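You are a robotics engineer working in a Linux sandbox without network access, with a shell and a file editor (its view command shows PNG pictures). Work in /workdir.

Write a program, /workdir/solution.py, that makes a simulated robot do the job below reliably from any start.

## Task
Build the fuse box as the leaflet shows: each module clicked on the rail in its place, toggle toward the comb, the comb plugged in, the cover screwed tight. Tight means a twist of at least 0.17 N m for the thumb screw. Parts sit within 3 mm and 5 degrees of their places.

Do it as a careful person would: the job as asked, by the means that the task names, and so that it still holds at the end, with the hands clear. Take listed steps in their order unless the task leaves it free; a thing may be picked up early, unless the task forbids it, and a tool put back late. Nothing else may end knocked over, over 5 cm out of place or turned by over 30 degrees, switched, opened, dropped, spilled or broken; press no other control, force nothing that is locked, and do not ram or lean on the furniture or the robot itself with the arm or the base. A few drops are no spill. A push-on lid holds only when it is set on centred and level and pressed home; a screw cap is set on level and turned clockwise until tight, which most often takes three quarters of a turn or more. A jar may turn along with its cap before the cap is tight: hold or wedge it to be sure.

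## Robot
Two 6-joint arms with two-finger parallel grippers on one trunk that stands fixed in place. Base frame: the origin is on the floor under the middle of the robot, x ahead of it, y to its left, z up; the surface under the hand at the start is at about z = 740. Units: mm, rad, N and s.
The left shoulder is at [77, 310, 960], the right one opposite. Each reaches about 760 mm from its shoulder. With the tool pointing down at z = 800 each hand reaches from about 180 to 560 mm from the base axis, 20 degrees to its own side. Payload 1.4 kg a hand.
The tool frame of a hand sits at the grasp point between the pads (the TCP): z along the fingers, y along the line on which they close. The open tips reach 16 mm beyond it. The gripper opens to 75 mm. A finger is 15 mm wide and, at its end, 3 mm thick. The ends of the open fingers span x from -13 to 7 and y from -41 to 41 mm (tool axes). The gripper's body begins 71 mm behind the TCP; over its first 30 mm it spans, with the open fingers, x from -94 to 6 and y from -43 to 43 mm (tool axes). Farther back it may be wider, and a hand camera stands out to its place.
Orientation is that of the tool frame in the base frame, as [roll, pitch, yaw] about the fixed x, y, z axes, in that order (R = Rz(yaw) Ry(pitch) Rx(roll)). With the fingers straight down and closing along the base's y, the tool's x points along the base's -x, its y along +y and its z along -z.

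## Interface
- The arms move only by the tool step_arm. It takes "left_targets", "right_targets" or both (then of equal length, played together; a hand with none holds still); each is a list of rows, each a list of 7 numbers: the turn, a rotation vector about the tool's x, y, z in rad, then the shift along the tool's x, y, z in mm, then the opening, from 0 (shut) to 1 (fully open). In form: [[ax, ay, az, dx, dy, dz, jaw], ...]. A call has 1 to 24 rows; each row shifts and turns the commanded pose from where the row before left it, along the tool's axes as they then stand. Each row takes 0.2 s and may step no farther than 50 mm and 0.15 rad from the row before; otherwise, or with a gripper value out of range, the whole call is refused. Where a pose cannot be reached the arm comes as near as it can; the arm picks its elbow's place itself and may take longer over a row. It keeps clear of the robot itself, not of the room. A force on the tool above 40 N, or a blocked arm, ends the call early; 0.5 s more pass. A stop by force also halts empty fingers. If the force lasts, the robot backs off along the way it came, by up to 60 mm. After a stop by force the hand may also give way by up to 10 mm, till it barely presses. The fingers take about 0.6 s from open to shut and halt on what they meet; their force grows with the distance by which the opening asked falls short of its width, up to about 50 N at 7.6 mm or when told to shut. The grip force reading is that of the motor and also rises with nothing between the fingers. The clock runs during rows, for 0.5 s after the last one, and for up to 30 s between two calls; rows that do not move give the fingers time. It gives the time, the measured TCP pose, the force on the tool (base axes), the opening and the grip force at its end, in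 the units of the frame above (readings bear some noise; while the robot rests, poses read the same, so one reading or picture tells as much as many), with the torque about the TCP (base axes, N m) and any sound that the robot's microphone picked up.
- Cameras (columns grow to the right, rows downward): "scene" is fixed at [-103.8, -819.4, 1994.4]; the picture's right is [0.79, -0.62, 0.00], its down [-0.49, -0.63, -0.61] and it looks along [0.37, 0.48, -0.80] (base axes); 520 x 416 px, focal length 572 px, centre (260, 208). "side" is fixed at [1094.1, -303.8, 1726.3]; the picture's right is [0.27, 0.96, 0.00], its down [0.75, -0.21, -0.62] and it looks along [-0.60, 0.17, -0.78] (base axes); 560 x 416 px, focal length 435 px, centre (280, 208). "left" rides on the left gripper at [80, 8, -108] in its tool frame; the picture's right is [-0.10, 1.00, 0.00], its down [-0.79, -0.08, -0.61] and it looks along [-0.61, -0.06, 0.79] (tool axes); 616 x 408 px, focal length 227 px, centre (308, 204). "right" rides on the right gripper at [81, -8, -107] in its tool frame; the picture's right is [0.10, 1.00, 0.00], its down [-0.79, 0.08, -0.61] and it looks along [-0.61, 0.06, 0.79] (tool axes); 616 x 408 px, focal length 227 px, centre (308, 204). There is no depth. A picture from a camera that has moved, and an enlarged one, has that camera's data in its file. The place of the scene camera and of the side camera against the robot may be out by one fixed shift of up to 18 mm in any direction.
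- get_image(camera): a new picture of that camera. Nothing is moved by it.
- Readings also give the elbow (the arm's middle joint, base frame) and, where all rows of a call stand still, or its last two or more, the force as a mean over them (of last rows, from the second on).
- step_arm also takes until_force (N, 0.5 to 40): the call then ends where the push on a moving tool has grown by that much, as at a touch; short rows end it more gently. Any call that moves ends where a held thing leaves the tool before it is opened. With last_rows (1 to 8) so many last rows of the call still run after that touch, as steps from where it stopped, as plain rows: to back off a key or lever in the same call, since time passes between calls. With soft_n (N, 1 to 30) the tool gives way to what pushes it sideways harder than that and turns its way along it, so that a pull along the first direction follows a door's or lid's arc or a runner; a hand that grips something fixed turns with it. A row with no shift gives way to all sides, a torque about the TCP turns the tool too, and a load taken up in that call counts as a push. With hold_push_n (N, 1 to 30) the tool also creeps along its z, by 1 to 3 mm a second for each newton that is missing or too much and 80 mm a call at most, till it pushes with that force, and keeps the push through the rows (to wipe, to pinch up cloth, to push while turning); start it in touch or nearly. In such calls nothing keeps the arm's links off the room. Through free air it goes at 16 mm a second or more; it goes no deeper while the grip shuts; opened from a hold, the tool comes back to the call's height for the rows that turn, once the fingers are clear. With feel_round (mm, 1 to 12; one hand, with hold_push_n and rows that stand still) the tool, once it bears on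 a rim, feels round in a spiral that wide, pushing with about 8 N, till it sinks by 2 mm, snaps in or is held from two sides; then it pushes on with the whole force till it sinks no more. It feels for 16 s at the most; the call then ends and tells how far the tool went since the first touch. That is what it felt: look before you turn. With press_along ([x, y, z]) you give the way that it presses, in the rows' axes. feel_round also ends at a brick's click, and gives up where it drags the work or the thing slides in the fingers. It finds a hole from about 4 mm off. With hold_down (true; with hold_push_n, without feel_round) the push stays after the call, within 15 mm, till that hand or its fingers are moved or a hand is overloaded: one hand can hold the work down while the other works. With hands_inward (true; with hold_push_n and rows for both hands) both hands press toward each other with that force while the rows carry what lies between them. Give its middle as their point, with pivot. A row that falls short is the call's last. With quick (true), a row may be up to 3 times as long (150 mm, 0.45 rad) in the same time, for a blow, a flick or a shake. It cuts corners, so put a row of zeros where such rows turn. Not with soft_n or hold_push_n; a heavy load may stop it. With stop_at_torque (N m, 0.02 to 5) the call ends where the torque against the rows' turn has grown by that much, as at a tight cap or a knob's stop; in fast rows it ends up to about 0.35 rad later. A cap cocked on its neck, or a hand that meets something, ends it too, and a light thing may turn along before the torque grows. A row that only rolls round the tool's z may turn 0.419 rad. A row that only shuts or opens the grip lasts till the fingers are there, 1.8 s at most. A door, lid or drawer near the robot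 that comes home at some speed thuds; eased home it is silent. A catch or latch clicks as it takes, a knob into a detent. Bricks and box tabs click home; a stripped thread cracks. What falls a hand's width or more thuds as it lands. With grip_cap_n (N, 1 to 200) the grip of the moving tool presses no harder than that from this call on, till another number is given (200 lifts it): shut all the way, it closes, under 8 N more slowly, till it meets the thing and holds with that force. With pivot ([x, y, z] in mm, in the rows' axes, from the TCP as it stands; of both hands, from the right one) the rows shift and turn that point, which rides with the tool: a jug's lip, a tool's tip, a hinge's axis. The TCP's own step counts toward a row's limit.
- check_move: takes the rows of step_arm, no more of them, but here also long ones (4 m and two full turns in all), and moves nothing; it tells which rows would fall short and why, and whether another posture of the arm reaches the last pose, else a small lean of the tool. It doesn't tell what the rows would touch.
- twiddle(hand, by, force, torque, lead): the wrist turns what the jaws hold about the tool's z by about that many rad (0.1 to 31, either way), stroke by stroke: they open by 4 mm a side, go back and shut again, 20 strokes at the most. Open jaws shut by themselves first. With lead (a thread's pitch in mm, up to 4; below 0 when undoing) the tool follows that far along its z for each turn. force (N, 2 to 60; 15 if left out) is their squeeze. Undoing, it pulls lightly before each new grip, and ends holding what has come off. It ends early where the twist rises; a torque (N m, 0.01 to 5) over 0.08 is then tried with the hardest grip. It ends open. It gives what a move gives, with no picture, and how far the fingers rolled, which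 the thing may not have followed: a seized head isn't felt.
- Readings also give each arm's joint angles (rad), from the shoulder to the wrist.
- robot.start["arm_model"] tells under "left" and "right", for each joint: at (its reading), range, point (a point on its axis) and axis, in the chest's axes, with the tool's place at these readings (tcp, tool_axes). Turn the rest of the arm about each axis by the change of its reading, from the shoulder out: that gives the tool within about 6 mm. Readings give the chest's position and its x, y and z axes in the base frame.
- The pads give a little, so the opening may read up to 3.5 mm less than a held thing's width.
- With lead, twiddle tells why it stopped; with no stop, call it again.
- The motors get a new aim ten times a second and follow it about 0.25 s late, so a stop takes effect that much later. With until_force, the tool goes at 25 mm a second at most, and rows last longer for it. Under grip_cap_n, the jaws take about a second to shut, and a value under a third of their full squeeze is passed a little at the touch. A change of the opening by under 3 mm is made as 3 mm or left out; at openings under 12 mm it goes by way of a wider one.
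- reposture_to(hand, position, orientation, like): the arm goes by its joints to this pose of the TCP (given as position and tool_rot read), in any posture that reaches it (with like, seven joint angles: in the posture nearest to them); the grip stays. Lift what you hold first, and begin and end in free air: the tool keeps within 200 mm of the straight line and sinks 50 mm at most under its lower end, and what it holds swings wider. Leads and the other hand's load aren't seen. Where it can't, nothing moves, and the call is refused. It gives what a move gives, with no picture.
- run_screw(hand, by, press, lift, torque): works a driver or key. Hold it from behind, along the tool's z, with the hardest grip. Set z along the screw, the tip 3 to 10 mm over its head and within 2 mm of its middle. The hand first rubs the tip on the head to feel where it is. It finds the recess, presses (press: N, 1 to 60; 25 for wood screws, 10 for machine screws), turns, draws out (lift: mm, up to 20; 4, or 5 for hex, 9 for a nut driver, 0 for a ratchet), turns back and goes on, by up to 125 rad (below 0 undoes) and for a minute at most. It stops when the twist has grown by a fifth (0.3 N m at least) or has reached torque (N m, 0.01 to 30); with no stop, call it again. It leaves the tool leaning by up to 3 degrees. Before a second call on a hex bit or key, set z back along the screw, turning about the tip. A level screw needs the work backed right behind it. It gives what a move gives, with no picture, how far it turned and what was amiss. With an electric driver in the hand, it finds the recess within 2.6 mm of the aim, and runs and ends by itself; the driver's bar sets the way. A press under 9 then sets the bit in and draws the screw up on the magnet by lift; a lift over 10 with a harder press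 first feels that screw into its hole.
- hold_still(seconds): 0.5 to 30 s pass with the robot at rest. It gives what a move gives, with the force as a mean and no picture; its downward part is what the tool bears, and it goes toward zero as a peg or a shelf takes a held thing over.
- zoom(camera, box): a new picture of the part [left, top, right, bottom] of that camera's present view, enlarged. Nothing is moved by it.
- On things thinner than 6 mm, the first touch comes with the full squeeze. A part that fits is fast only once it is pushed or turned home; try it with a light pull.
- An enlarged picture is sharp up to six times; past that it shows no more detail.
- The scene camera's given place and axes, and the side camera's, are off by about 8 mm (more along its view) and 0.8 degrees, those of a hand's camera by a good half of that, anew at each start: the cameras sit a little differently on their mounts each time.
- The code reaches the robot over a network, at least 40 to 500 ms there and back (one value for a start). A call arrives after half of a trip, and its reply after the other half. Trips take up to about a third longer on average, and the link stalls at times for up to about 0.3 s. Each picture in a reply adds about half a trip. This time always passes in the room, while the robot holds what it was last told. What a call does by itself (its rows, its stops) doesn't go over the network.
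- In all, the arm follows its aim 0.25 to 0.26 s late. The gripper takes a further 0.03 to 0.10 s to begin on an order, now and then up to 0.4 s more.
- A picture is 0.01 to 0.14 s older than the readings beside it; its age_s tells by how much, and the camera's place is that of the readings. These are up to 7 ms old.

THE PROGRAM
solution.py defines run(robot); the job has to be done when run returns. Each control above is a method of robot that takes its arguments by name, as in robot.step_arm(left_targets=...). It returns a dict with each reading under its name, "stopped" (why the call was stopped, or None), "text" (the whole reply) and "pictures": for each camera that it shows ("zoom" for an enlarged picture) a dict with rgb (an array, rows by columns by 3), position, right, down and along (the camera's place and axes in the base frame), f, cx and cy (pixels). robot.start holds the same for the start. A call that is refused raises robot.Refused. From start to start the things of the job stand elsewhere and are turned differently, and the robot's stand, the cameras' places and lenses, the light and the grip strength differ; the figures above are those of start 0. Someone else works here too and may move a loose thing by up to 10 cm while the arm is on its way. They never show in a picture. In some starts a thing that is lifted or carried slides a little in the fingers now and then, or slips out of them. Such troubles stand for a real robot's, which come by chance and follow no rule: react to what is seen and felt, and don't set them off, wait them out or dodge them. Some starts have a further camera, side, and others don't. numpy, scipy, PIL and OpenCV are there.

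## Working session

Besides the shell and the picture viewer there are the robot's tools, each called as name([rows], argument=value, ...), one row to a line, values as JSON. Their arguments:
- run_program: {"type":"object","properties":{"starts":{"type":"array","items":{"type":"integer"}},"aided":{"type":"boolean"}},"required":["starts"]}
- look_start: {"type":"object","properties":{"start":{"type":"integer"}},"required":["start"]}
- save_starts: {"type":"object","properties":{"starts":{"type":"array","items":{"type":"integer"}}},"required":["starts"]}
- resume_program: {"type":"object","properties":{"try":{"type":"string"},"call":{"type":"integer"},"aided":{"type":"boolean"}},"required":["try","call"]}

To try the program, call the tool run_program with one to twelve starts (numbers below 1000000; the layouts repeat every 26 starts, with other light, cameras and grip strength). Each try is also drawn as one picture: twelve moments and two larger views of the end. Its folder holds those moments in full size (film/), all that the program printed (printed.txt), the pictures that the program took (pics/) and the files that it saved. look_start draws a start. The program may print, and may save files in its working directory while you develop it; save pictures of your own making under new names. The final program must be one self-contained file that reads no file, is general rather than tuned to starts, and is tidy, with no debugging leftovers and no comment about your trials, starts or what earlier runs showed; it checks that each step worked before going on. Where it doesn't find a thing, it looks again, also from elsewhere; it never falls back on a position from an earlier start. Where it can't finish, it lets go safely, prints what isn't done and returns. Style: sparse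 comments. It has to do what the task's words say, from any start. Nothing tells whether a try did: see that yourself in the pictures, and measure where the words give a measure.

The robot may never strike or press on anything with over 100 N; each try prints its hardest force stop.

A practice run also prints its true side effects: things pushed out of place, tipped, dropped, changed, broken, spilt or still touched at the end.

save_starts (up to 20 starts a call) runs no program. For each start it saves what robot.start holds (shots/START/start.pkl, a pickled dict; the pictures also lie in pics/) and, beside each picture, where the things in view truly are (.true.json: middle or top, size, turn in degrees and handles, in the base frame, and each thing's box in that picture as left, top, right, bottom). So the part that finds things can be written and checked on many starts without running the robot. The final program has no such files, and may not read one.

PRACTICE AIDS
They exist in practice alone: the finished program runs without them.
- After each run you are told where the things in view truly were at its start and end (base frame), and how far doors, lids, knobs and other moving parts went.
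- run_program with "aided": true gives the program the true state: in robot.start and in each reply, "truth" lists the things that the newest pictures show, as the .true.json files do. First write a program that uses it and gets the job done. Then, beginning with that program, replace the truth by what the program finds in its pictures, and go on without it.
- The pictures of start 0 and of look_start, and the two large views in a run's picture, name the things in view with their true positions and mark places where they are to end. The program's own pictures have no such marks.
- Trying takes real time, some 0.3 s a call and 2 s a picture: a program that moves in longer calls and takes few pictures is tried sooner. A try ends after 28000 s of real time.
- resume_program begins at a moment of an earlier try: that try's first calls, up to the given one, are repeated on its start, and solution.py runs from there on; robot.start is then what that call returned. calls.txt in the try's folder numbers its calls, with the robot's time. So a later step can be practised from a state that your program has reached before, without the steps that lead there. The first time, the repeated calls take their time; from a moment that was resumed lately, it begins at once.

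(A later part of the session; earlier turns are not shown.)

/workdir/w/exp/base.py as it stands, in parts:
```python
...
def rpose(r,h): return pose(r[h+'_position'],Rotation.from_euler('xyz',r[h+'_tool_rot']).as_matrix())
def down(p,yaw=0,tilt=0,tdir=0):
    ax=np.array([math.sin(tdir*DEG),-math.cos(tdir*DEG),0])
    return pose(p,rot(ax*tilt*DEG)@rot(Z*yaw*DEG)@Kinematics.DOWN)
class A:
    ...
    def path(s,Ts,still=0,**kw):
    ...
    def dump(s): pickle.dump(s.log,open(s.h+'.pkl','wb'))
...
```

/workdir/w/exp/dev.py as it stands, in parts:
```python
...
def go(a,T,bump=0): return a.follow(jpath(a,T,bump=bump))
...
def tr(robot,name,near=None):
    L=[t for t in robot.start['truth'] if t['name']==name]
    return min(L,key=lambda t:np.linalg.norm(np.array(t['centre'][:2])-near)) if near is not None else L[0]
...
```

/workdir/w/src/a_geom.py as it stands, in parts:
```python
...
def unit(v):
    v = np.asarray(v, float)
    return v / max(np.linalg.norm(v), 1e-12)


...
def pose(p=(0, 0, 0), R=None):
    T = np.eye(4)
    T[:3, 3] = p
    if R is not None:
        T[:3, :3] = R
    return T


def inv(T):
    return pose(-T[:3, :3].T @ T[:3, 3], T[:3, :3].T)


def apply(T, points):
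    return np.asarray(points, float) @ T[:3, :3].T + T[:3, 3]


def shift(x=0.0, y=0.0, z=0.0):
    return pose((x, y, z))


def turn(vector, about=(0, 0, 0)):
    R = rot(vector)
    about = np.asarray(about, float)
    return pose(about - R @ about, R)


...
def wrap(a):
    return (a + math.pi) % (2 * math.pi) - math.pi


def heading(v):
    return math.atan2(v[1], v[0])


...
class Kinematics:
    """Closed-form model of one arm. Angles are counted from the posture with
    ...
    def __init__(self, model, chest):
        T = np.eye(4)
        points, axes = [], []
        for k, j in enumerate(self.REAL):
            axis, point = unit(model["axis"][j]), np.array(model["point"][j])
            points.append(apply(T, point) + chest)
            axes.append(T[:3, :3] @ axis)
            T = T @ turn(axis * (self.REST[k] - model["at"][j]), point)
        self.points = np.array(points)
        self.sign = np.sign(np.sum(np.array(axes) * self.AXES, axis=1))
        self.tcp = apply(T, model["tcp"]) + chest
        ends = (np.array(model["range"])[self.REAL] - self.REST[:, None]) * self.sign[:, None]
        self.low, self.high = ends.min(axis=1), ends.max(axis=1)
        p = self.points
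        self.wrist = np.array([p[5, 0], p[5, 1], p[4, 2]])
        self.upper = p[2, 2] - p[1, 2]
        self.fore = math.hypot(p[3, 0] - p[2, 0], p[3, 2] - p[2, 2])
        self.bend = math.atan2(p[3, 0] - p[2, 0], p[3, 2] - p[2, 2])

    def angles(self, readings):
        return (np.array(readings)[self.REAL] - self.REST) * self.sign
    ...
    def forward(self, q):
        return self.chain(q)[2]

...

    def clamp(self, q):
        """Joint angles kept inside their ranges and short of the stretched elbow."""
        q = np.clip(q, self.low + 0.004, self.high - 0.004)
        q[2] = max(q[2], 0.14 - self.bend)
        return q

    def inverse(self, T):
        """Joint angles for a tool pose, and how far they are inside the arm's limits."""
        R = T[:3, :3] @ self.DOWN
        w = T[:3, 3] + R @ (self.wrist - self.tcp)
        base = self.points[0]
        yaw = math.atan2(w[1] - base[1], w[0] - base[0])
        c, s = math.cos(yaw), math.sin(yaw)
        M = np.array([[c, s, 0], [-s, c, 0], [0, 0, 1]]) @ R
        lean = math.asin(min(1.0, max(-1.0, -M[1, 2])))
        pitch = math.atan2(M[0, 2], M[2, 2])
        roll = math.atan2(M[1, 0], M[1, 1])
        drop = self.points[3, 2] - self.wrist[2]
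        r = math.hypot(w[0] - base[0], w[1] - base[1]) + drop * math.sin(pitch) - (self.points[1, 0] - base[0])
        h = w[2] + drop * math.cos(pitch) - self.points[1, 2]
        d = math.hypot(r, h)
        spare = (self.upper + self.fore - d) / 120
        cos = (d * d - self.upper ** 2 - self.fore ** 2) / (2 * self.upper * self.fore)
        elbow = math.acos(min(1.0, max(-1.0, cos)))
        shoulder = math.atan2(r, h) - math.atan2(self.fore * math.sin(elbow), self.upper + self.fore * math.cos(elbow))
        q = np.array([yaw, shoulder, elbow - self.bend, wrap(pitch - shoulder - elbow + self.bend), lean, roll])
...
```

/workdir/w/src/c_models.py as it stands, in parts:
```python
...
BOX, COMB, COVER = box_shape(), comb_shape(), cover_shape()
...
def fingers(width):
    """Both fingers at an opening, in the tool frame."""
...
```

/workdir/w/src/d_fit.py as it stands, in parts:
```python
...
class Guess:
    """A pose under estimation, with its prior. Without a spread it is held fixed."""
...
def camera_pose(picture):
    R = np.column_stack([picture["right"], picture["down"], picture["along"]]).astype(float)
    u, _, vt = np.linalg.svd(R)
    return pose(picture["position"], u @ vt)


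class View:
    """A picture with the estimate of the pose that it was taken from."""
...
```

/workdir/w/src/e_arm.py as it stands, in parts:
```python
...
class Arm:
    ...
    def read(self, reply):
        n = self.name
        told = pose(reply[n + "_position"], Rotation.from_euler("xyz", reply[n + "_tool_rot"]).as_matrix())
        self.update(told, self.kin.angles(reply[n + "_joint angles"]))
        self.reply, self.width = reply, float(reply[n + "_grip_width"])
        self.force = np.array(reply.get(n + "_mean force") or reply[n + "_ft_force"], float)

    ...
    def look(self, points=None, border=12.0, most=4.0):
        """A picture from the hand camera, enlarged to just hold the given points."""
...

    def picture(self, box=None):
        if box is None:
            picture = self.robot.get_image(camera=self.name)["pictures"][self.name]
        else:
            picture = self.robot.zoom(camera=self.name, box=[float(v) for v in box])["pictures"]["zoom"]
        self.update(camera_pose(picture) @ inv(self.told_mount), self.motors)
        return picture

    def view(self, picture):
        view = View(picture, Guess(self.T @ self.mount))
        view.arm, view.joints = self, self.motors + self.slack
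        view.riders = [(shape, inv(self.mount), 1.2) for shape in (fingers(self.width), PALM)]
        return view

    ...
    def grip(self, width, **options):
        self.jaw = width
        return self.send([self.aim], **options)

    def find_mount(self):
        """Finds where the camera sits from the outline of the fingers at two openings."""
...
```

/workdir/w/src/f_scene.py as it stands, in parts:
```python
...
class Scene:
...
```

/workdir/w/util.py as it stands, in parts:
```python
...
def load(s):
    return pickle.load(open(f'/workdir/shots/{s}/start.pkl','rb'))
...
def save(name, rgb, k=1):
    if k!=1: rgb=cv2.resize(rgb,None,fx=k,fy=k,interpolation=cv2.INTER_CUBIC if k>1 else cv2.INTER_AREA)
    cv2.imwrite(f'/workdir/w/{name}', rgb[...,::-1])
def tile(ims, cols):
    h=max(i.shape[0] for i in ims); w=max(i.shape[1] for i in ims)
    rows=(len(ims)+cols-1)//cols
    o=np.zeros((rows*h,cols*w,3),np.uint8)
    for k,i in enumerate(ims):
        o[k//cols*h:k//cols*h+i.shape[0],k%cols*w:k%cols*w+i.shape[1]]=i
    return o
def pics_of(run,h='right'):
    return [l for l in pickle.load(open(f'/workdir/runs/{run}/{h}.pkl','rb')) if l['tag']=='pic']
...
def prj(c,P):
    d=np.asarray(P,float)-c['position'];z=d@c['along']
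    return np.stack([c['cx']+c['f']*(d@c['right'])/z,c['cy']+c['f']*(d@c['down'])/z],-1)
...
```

View /workdir/w/o.png

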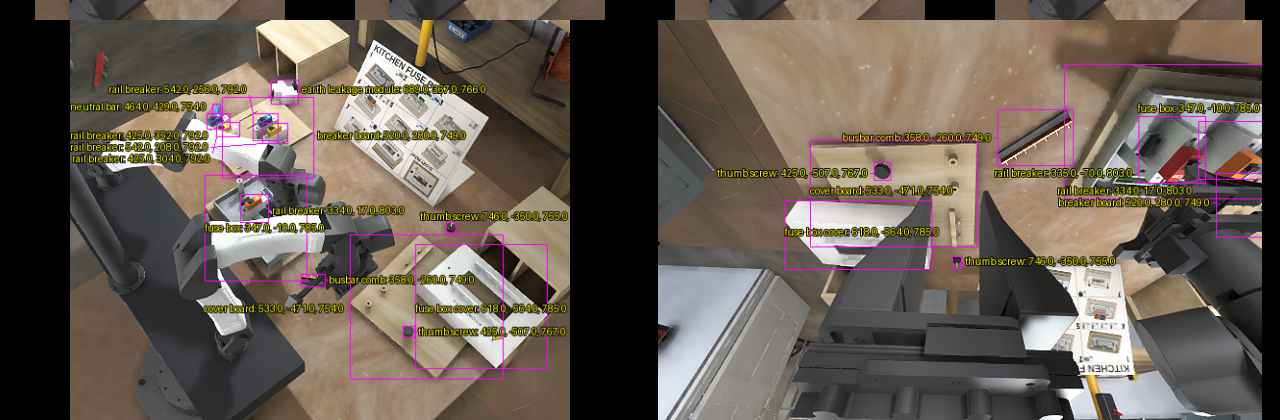

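```bash
cd /workdir/w; python - <<'E'
import re
s=open('src/a_geom.py').read()
i=s.index('    def clamp(self, q):')
s=s[:i]+'''    def clamp(self, q):
        return np.clip(q, self.low + 0.004, self.high - 0.004)

    def inverse(self, T, offset=0.0):
        """Joint angles for tool poses (one or many), and how far they are inside the arm's limits."""
        R = T[..., :3, :3] * self.DOWN.diagonal()
        base = self.points[0]
        x, y, z = np.moveaxis(T[..., :3, 3] + R @ (self.wrist - self.tcp) - base * [1, 1, 0], -1, 0)
        yaw = np.arctan2(y, x)
        c, s = np.cos(yaw), np.sin(yaw)
        across = c[..., None] * R[..., 1, :] - s[..., None] * R[..., 0, :]
        lean = np.arcsin(np.clip(-across[..., 2], -1, 1))
        pitch = np.arctan2(c * R[..., 0, 2] + s * R[..., 1, 2], R[..., 2, 2])
        roll = np.arctan2(across[..., 0], across[..., 1])
        drop = self.points[3, 2] - self.wrist[2]
        r = np.hypot(x, y) + drop * np.sin(pitch) - (self.points[1, 0] - base[0])
        h = z + drop * np.cos(pitch) - self.points[1, 2]
        d = np.hypot(r, h)
        elbow = np.arccos(np.clip((d * d - self.upper ** 2 - self.fore ** 2) / (2 * self.upper * self.fore), -1, 1))
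        shoulder = np.arctan2(r, h) - np.arctan2(self.fore * np.sin(elbow), self.upper + self.fore * np.cos(elbow))
        hand = wrap(pitch - shoulder - elbow + self.bend + 1.5) - 1.5
        q = np.stack([yaw, shoulder, elbow - self.bend, hand, lean, roll], axis=-1)
        inside = np.minimum(q - offset - self.low, self.high - q + offset).min(axis=-1)
        return q, np.minimum(inside, (self.upper + self.fore - d) / 120)
'''
s=s.replace('''        self.bend = math.atan2(p[3, 0] - p[2, 0], p[3, 2] - p[2, 2])
''','''        self.bend = math.atan2(p[3, 0] - p[2, 0], p[3, 2] - p[2, 2])
        self.low[2] = max(self.low[2], 0.14 - self.bend)
''')
open('src/a_geom.py','w').write(s)
E
cat > exp/t1.py <<'E'
from dev import *
from util import *
st=load(0);k=Kinematics(st['arm_model']['left'],np.array(st['chest position']))
print(k.points,k.tcp,k.upper,k.fore,k.bend,k.low*100,k.high*100)
rng=np.random.default_rng(0);Q=rng.uniform(k.low,k.high,(300,6));Q[:,0]*=.3;Q[:,1]=rng.uniform(-.2,1.3,300);Q[:,2]=rng.uniform(-1.2,.5,300)
T=np.array([k.forward(q) for q in Q]);q,m=k.inverse(T);print(np.median(np.abs(q-Q).max(1)),(np.abs(q-Q).max(1)<1e-3).mean(),k.inverse(T[0]))
for s in range(26):
    st=load(s);o=[]
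    for h in('left','right'):
        k=Kinematics(st['arm_model'][h],np.array(st['chest position']));p=st['pictures'][h]
        o+=[k.points[1],(inv(rpose(st,h))@camera_pose(p))[:3,3],round(p['f'])]
    if s%5==0:print(s,*o)
E
cd exp; python t1.py; cat maps.py; sed -n 1,60p /workdir/runs/010_start0/solution.py
```

```text
[[  59.9  300.2  919. ]
 [  80.   300.2  959.9]
 [  79.9  300.2 1223.9]
 [ 325.   300.2 1283.9]
 [ 364.4  300.2 1209.9]
 [ 324.9  300.2 1174.6]] [ 280.9  300.2 1043.5] 263.9657595615935 252.32477054122995 1.330756012397273 [-301.9 -153.6 -119.1 -310.7 -153.6 -205.9] [258.3 205.9 148.4  -3.5 153.6 205.9]
0.0005932011287728134 0.8366666666666667 (array([-3. , -0.1, -1.2, -0.7, -1. , -1.4]), np.float64(-0.0023609308157022113))
0 [ 80.  300.2 959.9] [  79.9    8.7 -106.6] 227 [  79.9 -299.8  959.9] [  80.9   -9.  -107.4] 227
5 [ 80.2 300.  960. ] [  79.     8.  -107.1] 227 [  80.2 -300.   960. ] [  80.9   -7.8 -107.9] 227
10 [ 79.7 299.9 959.9] [  80.6    7.3 -106.6] 227 [  79.6 -300.   959.9] [  78.6   -7.5 -108. ] 227
15 [ 80.1 299.9 960.1] [  79.5    7.1 -106.9] 227 [  80.2 -300.   960.1] [  76.9   -6.7 -105.3] 227
20 [ 80. 300. 960.] [  78.8    6.9 -106.7] 227 [  80. -300.  960.] [  80.    -6.6 -107.8] 227
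25 [ 80.  300.1 959.9] [  80.8    7.4 -106.6] 227 [  80.  -299.9  959.9] [  79.6   -8.3 -107. ] 227
import sys;sys.path[:0]=['/workdir/w']
from util import *
ims=[];k=.29
col={'fuse box':(90,90,90),'neutral bar':(0,0,255),'earth bar':(0,160,0),'busbar comb':(220,90,0),'fuse box cover':(150,150,220),'earth leakage module':(200,0,200),'rail breaker':(200,0,0),'thumb screw':(0,0,0)}
P=lambda x,y:(int((700-y)*k),int((820-x)*k))
for s in range(26):
    im=np.full((int(640*k),int(1420*k),3),255,np.uint8)
    cv2.rectangle(im,P(445,150),P(235,-150),(190,255,190),-1)
    for t in truth(s):
        a=np.radians(t['yaw']);w,d=t['size'][:2];R=np.array([[np.cos(a),-np.sin(a)],[np.sin(a),np.cos(a)]])
        if t['name']=='earth leakage module':w=80
        c=np.array([[-1,-1],[1,-1],[1,1],[-1,1]])*[w/2,d/2]@R.T+t['centre'][:2]
        pts=np.array([P(*p) for p in c]);cv2.polylines(im,[pts],True,col.get(t['name'],(210,180,90)),1,cv2.LINE_AA)
        if t['name'] in('thumb screw','busbar comb','neutral bar','earth bar'):cv2.fillPoly(im,[pts],col[t['name']])
    cv2.putText(im,str(s),(3,14),0,.5,(0,0,0),1);im[-1]=0;im[:,-1]=0;ims.append(im)
save('a.png',tile(ims,4))
import sys; sys.path.insert(0,'/workdir/w/exp')
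from base import *
def both(robot,arms,Ts,jaw):
    q0=[a.k.inverse(a.cmd)[0] for a in arms];q1=[a.k.inverse(T)[0] for a,T in zip(arms,Ts)]
    N=int(max(np.abs(a-b).max() for a,b in zip(q0,q1))/0.06)+1;rows={}
    for a,u,v in zip(arms,q0,q1):
        rows[a.h]=[]
        for i in list(range(1,N+1))+[N]*3:
            T=a.k.forward(u+(v-u)*i/N);D=inv(a.cmd)@T;a.cmd=T;rows[a.h].append([float(x) for x in(*rotvec(D),*D[:3,3],jaw/75)])
    for i in range(0,N+3,24): r=robot.step_arm(left_targets=rows['left'][i:i+24],right_targets=rows['right'][i:i+24])
    for a in arms: a.r=r
def view(e,hd,r,z,tilt,yaw=0):
    hd*=e;return down([60+r*math.cos(hd*DEG),e*300+r*math.sin(hd*DEG),z],hd+yaw*e,tilt,hd)
@saved
def run(robot):
    arms=[A(robot,'left'),A(robot,'right')]
    for k,v in enumerate([(-22,290,1035,2),(-30,460,1010,6),(15,460,1010,6),(22,290,1035,2)]):
        Ts=[view(e,*v) for e in(1,-1)]
        if k==0:
            for w in(75,45,15):
                both(robot,arms,[view(e,-10,270,950,-8) for e in(1,-1)],w)
                for a in arms: a.pic(box=[205.33,140,410.67,276]);a.log[-1]['kind']='finger'
        both(robot,arms,Ts,15)
        for a in arms:
            for y in(0,136):
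                for x in(0,1,2): a.pic(box=[x*616/3,y,(x+1)*616/3,y+136]);a.log[-1]['kind']=k
```

```bash
cd /workdir/w; python - <<'E'
from util import *
st=load(0);ims=[]
for c in('scene','side'):
    p={k:np.array(v) for k,v in st['pictures'][c].items()};im=cv2.resize(p['rgb'],None,fx=1.5,fy=1.5,interpolation=cv2.INTER_CUBIC)
    for z,col in((780,(255,0,0)),(840,(0,255,0))):
        P=np.array([[150,-400,z],[150,400,z],[-100,400,z],[-100,-400,z]]);cv2.polylines(im,[(prj(p,P)*1.5).astype(np.int32)],True,col,1)
    ims.append(im)
save('o.png',tile(ims,2))
E
```

```text
(no output)
```

View /workdir/w/o.png

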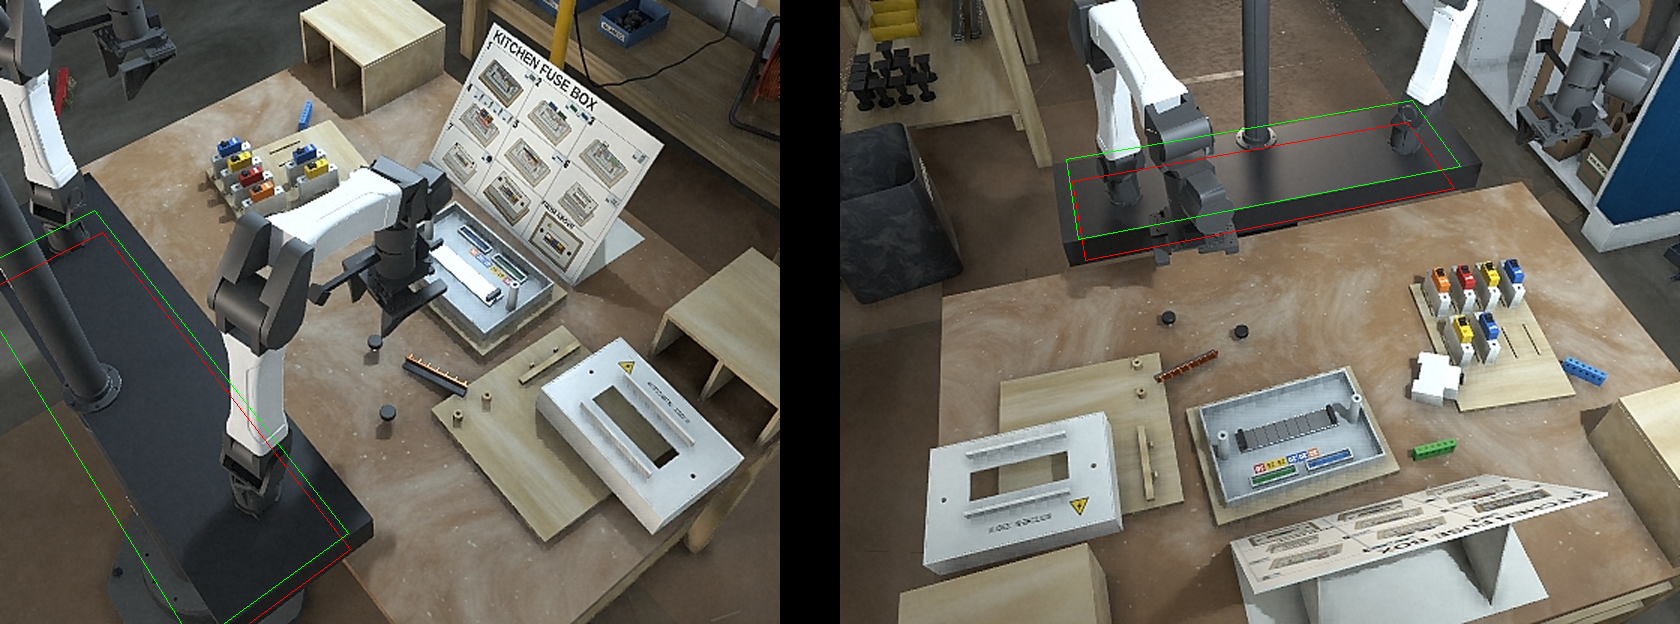

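```bash
cd /workdir/w; python - <<'E'
from util import *
np.set_printoptions(precision=0,suppress=True)
st=load(0);C={c:{k:np.array(v) for k,v in st['pictures'][c].items()} for c in('scene','side')}
def ray(c,u,v):
    p=C[c];u=(u-(840 if c=='side' else 0))/1.5;v/=1.5;d=p['along']+p['right']*(u-p['cx'])/p['f']+p['down']*(v-p['cy'])/p['f'];return p['position'],d/np.linalg.norm(d)
def tri(a,b):
    A=0;B=0
    for o,d in(ray('scene',*a),ray('side',*b)): M=np.eye(3)-np.outer(d,d);A=A+M;B=B+M@o
    return np.linalg.solve(A,B)
def on(c,u,v,z=740): o,d=ray(c,u,v);return o+d*(z-o[2])/d[2]
print(tri((373,516),(1063,243)),tri((88,174),(1480,163)),on('side',942,293),on('side',1518,181),on('scene',364,113),on('scene',444,72),on('scene',663,395),on('scene',572,283),tri((364,62),(1588,212)),tri((662,147),(1230,543)),tri((650,336),(1098,520)))
E
```

```text
[ 185. -419.  875.] [175. 432. 877.] [ 121. -687.  740.] [124. 583. 740.] [784. 411. 740.] [1019.  413.  740.] [ 744. -494.  740.] [ 798. -223.  740.] [ 619.  220. 1123.] [ 869. -272. 1074.] [ 724. -433.  868.]
```

```bash
cd /workdir/w; cat > exp/off.py <<'E'
from dev import *
from util import *
class Fake: pass
def mosaic(tiles):
    p=dict(tiles[0]);p['rgb']=np.vstack([np.hstack([t['rgb'] for t in tiles[k:k+3]]) for k in(0,3)]);return p
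def offline(s,run='010'):
    r=Fake();r.start=load(s);S=Scene(r);views=[]
    for a in S.arms:
        log=pics_of(f'{run}_start{s}',a.name);hand=Guess(np.eye(4),5,.45,a.told_mount[:3,3]);shots=[]
        for l in log[:3]: shots.append((View(l['pic'],Guess(a.told_mount)),fingers(l['r'][a.name+'_grip_width']),hand,[(PALM,shift(3,0,16),0)]))
        fit(shots,14);fit(shots,3);a.mount=inv(hand.T)@a.told_mount
        for k in range(4):
            L=[l for l in log if l['kind']==k];a.read(L[0]['r']);views.append(a.view(mosaic([l['pic'] for l in L])))
    return S,views
if __name__=='__main__':
    ims=[]
    for s in(0,5):
        S,V=offline(s);ims+=[v.rgb for v in V]
    save('o.png',tile(ims[:8],2),.45)
E
cd exp; python off.py
```

```text
(no output)
```

View /workdir/w/o.png

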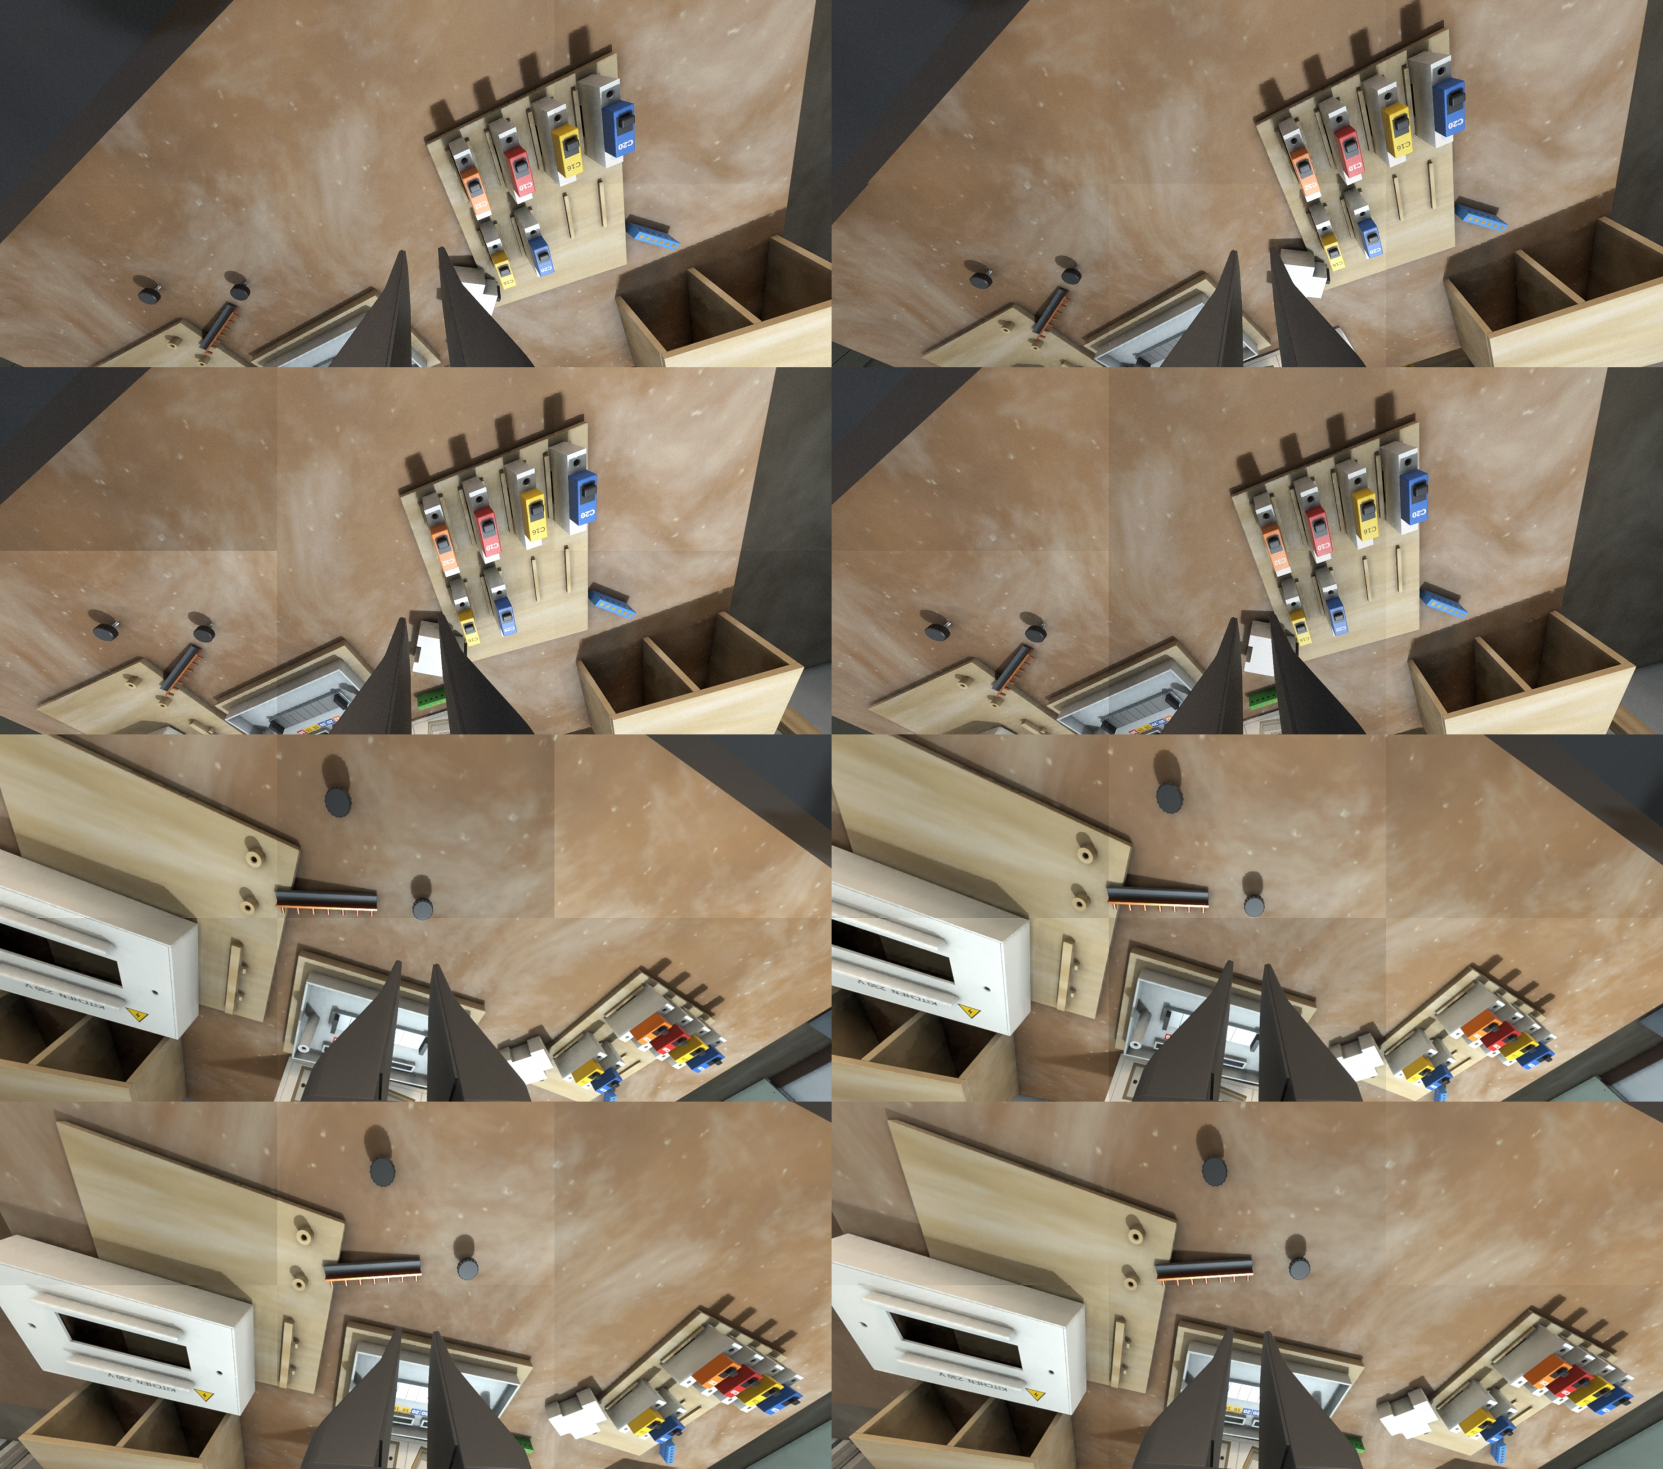

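```bash
cd /workdir/w/exp; python - <<'E'
from off import *
for l in pics_of('010_start0','left')[3::6]: print(l['kind'],l['cmd'][:3,3],l['r']['left_position'],l['r']['stopped'],l['pic']['position'], l['r']['text'][-300:].replace('\n','|') if l['kind']==1 else '')
E
cat /workdir/runs/010_start0/printed.txt | head; sed -n 1,45p /workdir/runs/010_start0/calls.txt | cut -c1-150 | grep step
```

```text
0 [ 328.8  191.4 1035. ] [330.4, 194.1, 1024.4] None [ 258.3  233.6 1130.2] 
1 [437.6  82.  994.7] [337.8, 190.3, 1034.2] None [ 261.2  231.4 1136.4]  joint 4 at its end (1 is at the shoulder); short by 9.0 mm and 0.0 rad)|left joints allow a turn about the tool's z of: [2.094, -2.094]|right joints allow a turn about the tool's z of: [2.094, -2.094]|chest position: [-0.1, 0.2, 959.9]|chest axes: [[1.0, 0.0, 0.0], [0.0, 1.0, 0.0], [0.0, 0.0, 1.0]]
2 [481.2 412.9 994.8] [347.4, 218.6, 1034.3] None [ 267.9  251.9 1136.7] 
3 [ 328.8  408.6 1035. ] [347.5, 218.9, 1034.5] None [ 268.   252.2 1136.9] 
1 3.6 s step_arm
4 5.6 s step_arm
7 7.7 s step_arm
10 10.3 s step_arm
23 13.7 s step_arm
36 17.2 s step_arm
```

```bash
cd /workdir/w/exp; cat > cover_opt.py <<'E'
from off import *
r=Fake();r.start=load(0);S=Scene(r);a=S.arms[0]
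P=np.array([[x,y,755] for x in range(230,791,40) for y in range(-80,721,40)],float)
def vis(v):
    hd,r,z,tilt,roll=v;T=down([60+r*math.cos(hd*DEG),300+r*math.sin(hd*DEG),z],hd+roll,tilt,hd)
    if a.kin.inverse(T)[1]<.13: return None
    E=T@a.mount;L=apply(inv(E),P);uv=L[:,:2]/L[:,2:]*227+[308,204]
    ok=(uv[:,0]>25)&(uv[:,0]<591)&(uv[:,1]>18)&(uv[:,1]<255)&(L[:,2]>0)
    ok&=~((uv[:,1]>170)&(np.abs(uv[:,0]-312)<22+(uv[:,1]-170)*.55))
    d=P-E[:3,3];D=np.linalg.norm(d,axis=1);el=-d[:,2]/D
    return ok*np.clip((el-.45)/.35,0,1)*np.clip(480/L[:,2],0,1)
rng=np.random.default_rng(0);V=[];W=[]
while len(V)<2500:
    v=(rng.integers(-9,9)*5,rng.integers(26,60)*10,rng.integers(98,112)*10,rng.integers(0,7)*5,rng.integers(-3,4)*15);w=vis(v)
    if w is not None: V.append(v);W.append(w)
W=np.array(W)
def sc(M): M=np.sort(M,-2);return (np.sqrt(M[...,-1,:])+.5*M[...,-2,:]).mean(-1)
best=(0,)
for t in range(12):
    I=list(rng.integers(0,len(V),4))
    for it in range(12):
        k=it%4;o=[W[i] for j,i in enumerate(I) if j!=k];s=sc(np.concatenate([np.broadcast_to(np.array(o),(len(W),3,len(P))),W[:,None]],1));I[k]=s.argmax()
    if s.max()>best[0]:best=(s.max(),list(I))
print(best[0],[tuple(map(int,V[i])) for i in best[1]]);M=np.sort(W[best[1]],0)
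for A,B in zip(M[-1].reshape(15,-1)[::-1],M[-2].reshape(15,-1)[::-1]):print(''.join(str(int(v*9.9)) for v in A[::-1]),' ',''.join(str(int(v*9.9)) for v in B[::-1]))
E
python cover_opt.py
```

```text
1.2170247073561127 [(-25, 270, 1000, 0, 45), (-5, 310, 1090, 20, 45), (-5, 380, 1040, 15, -45), (30, 410, 1030, 15, 45)]
233445555665544333332   000005555533333300000
334556666776655444433   110006666644444400000
445667778888776555544   112200777755555000022
456778889999887666655   122334088566666444333
567889999999998877665   223344599677888555444
278999999999999988754   033455677889999966544
389999998999999999665   034556785999999987654
399999999999999998776   145567896999999998764
899999999999999999887   445678967899999998765
899999999999999999998   456789978999999999875
899999999999999999998   566789989999999999876
899999999999999999999   567899789990999999876
899999999999999999999   567899899900099999876
899999999999999999995   567899890000099999760
899999999999999998765   000597800000009900000
```

```bash
cd /workdir/w; python - <<'E'
s=open('src/e_arm.py').read()
s=s.replace('''    def picture(self, box=None):''','''    def scan(self):
        """The upper two thirds of the hand camera's view, pieced together from enlarged pictures."""
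        w, h = self.frame / 3
        tiles = [[self.picture([x * w, y * h, (x + 1) * w, (y + 1) * h]) for x in range(3)] for y in range(2)]
        return self.view(dict(tiles[0][0], rgb=np.vstack([np.hstack([tile["rgb"] for tile in row]) for row in tiles])))

    def picture(self, box=None):''')
open('src/e_arm.py','w').write(s)
E
cat > /workdir/solution.py <<'E'
import sys; sys.path.insert(0,'/workdir/w/exp')
from dev import *
def keep(v,kind): return dict(kind=kind,arm=v.arm.name,joints=v.joints,width=v.arm.width,pic=dict(rgb=v.rgb,f=v.f,cx=v.c[0]+.5,cy=v.c[1]+.5))
def run(robot):
    S=Scene(robot);out=[];b=tr(robot,'fuse box');S.box.T=pose([*b['centre'][:2],740],rot(Z*b['yaw']*DEG));mounts=[]
    import io,contextlib
    with contextlib.redirect_stdout(io.StringIO()):
      for a in S.arms:
        e=a.sign;a.find_mount();mounts.append(a.mount);a.grip(10)
        for hd,r,z,tilt,roll in [(-25,270,1000,0,45),(-5,310,1090,20,45),(30,410,1030,15,45),(-5,380,1040,15,-45)]:
            hd*=e;go(a,down([60+r*math.cos(hd*DEG),e*300+r*math.sin(hd*DEG),z],hd+roll*e,tilt,hd));out.append(keep(a.scan(),'scan'))
        c=S.box.middle
        for yw,tilt,dist in((-60,15,150),(0,20,330),(55,22,150)):
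            hd=heading(c-[60,e*300,0])/DEG
            T=down([0,0,0],hd+yw*e,tilt,hd);ray=T[:3,:3]@unit([-.35,0,1]);eye=c-ray*(dist+130);T[:3,3]=eye-T[:3,:3]@a.mount[:3,3]
            while a.kin.inverse(T)[1]<.1: T=turn(rot(Z*hd*DEG)@-Y*.03,c)@T
            go(a,T);v=a.look(apply(S.box.T,BOX.corners),35);out.append(keep(v,'box'))
        go(a,down([240,e*480,1020],e*45,5,e*45))
    pickle.dump(dict(views=out,mounts=mounts,truth=robot.start['truth'],start={k:v for k,v in robot.start.items()}),open('survey.pkl','wb'))
E
```

```text
(no output)
```

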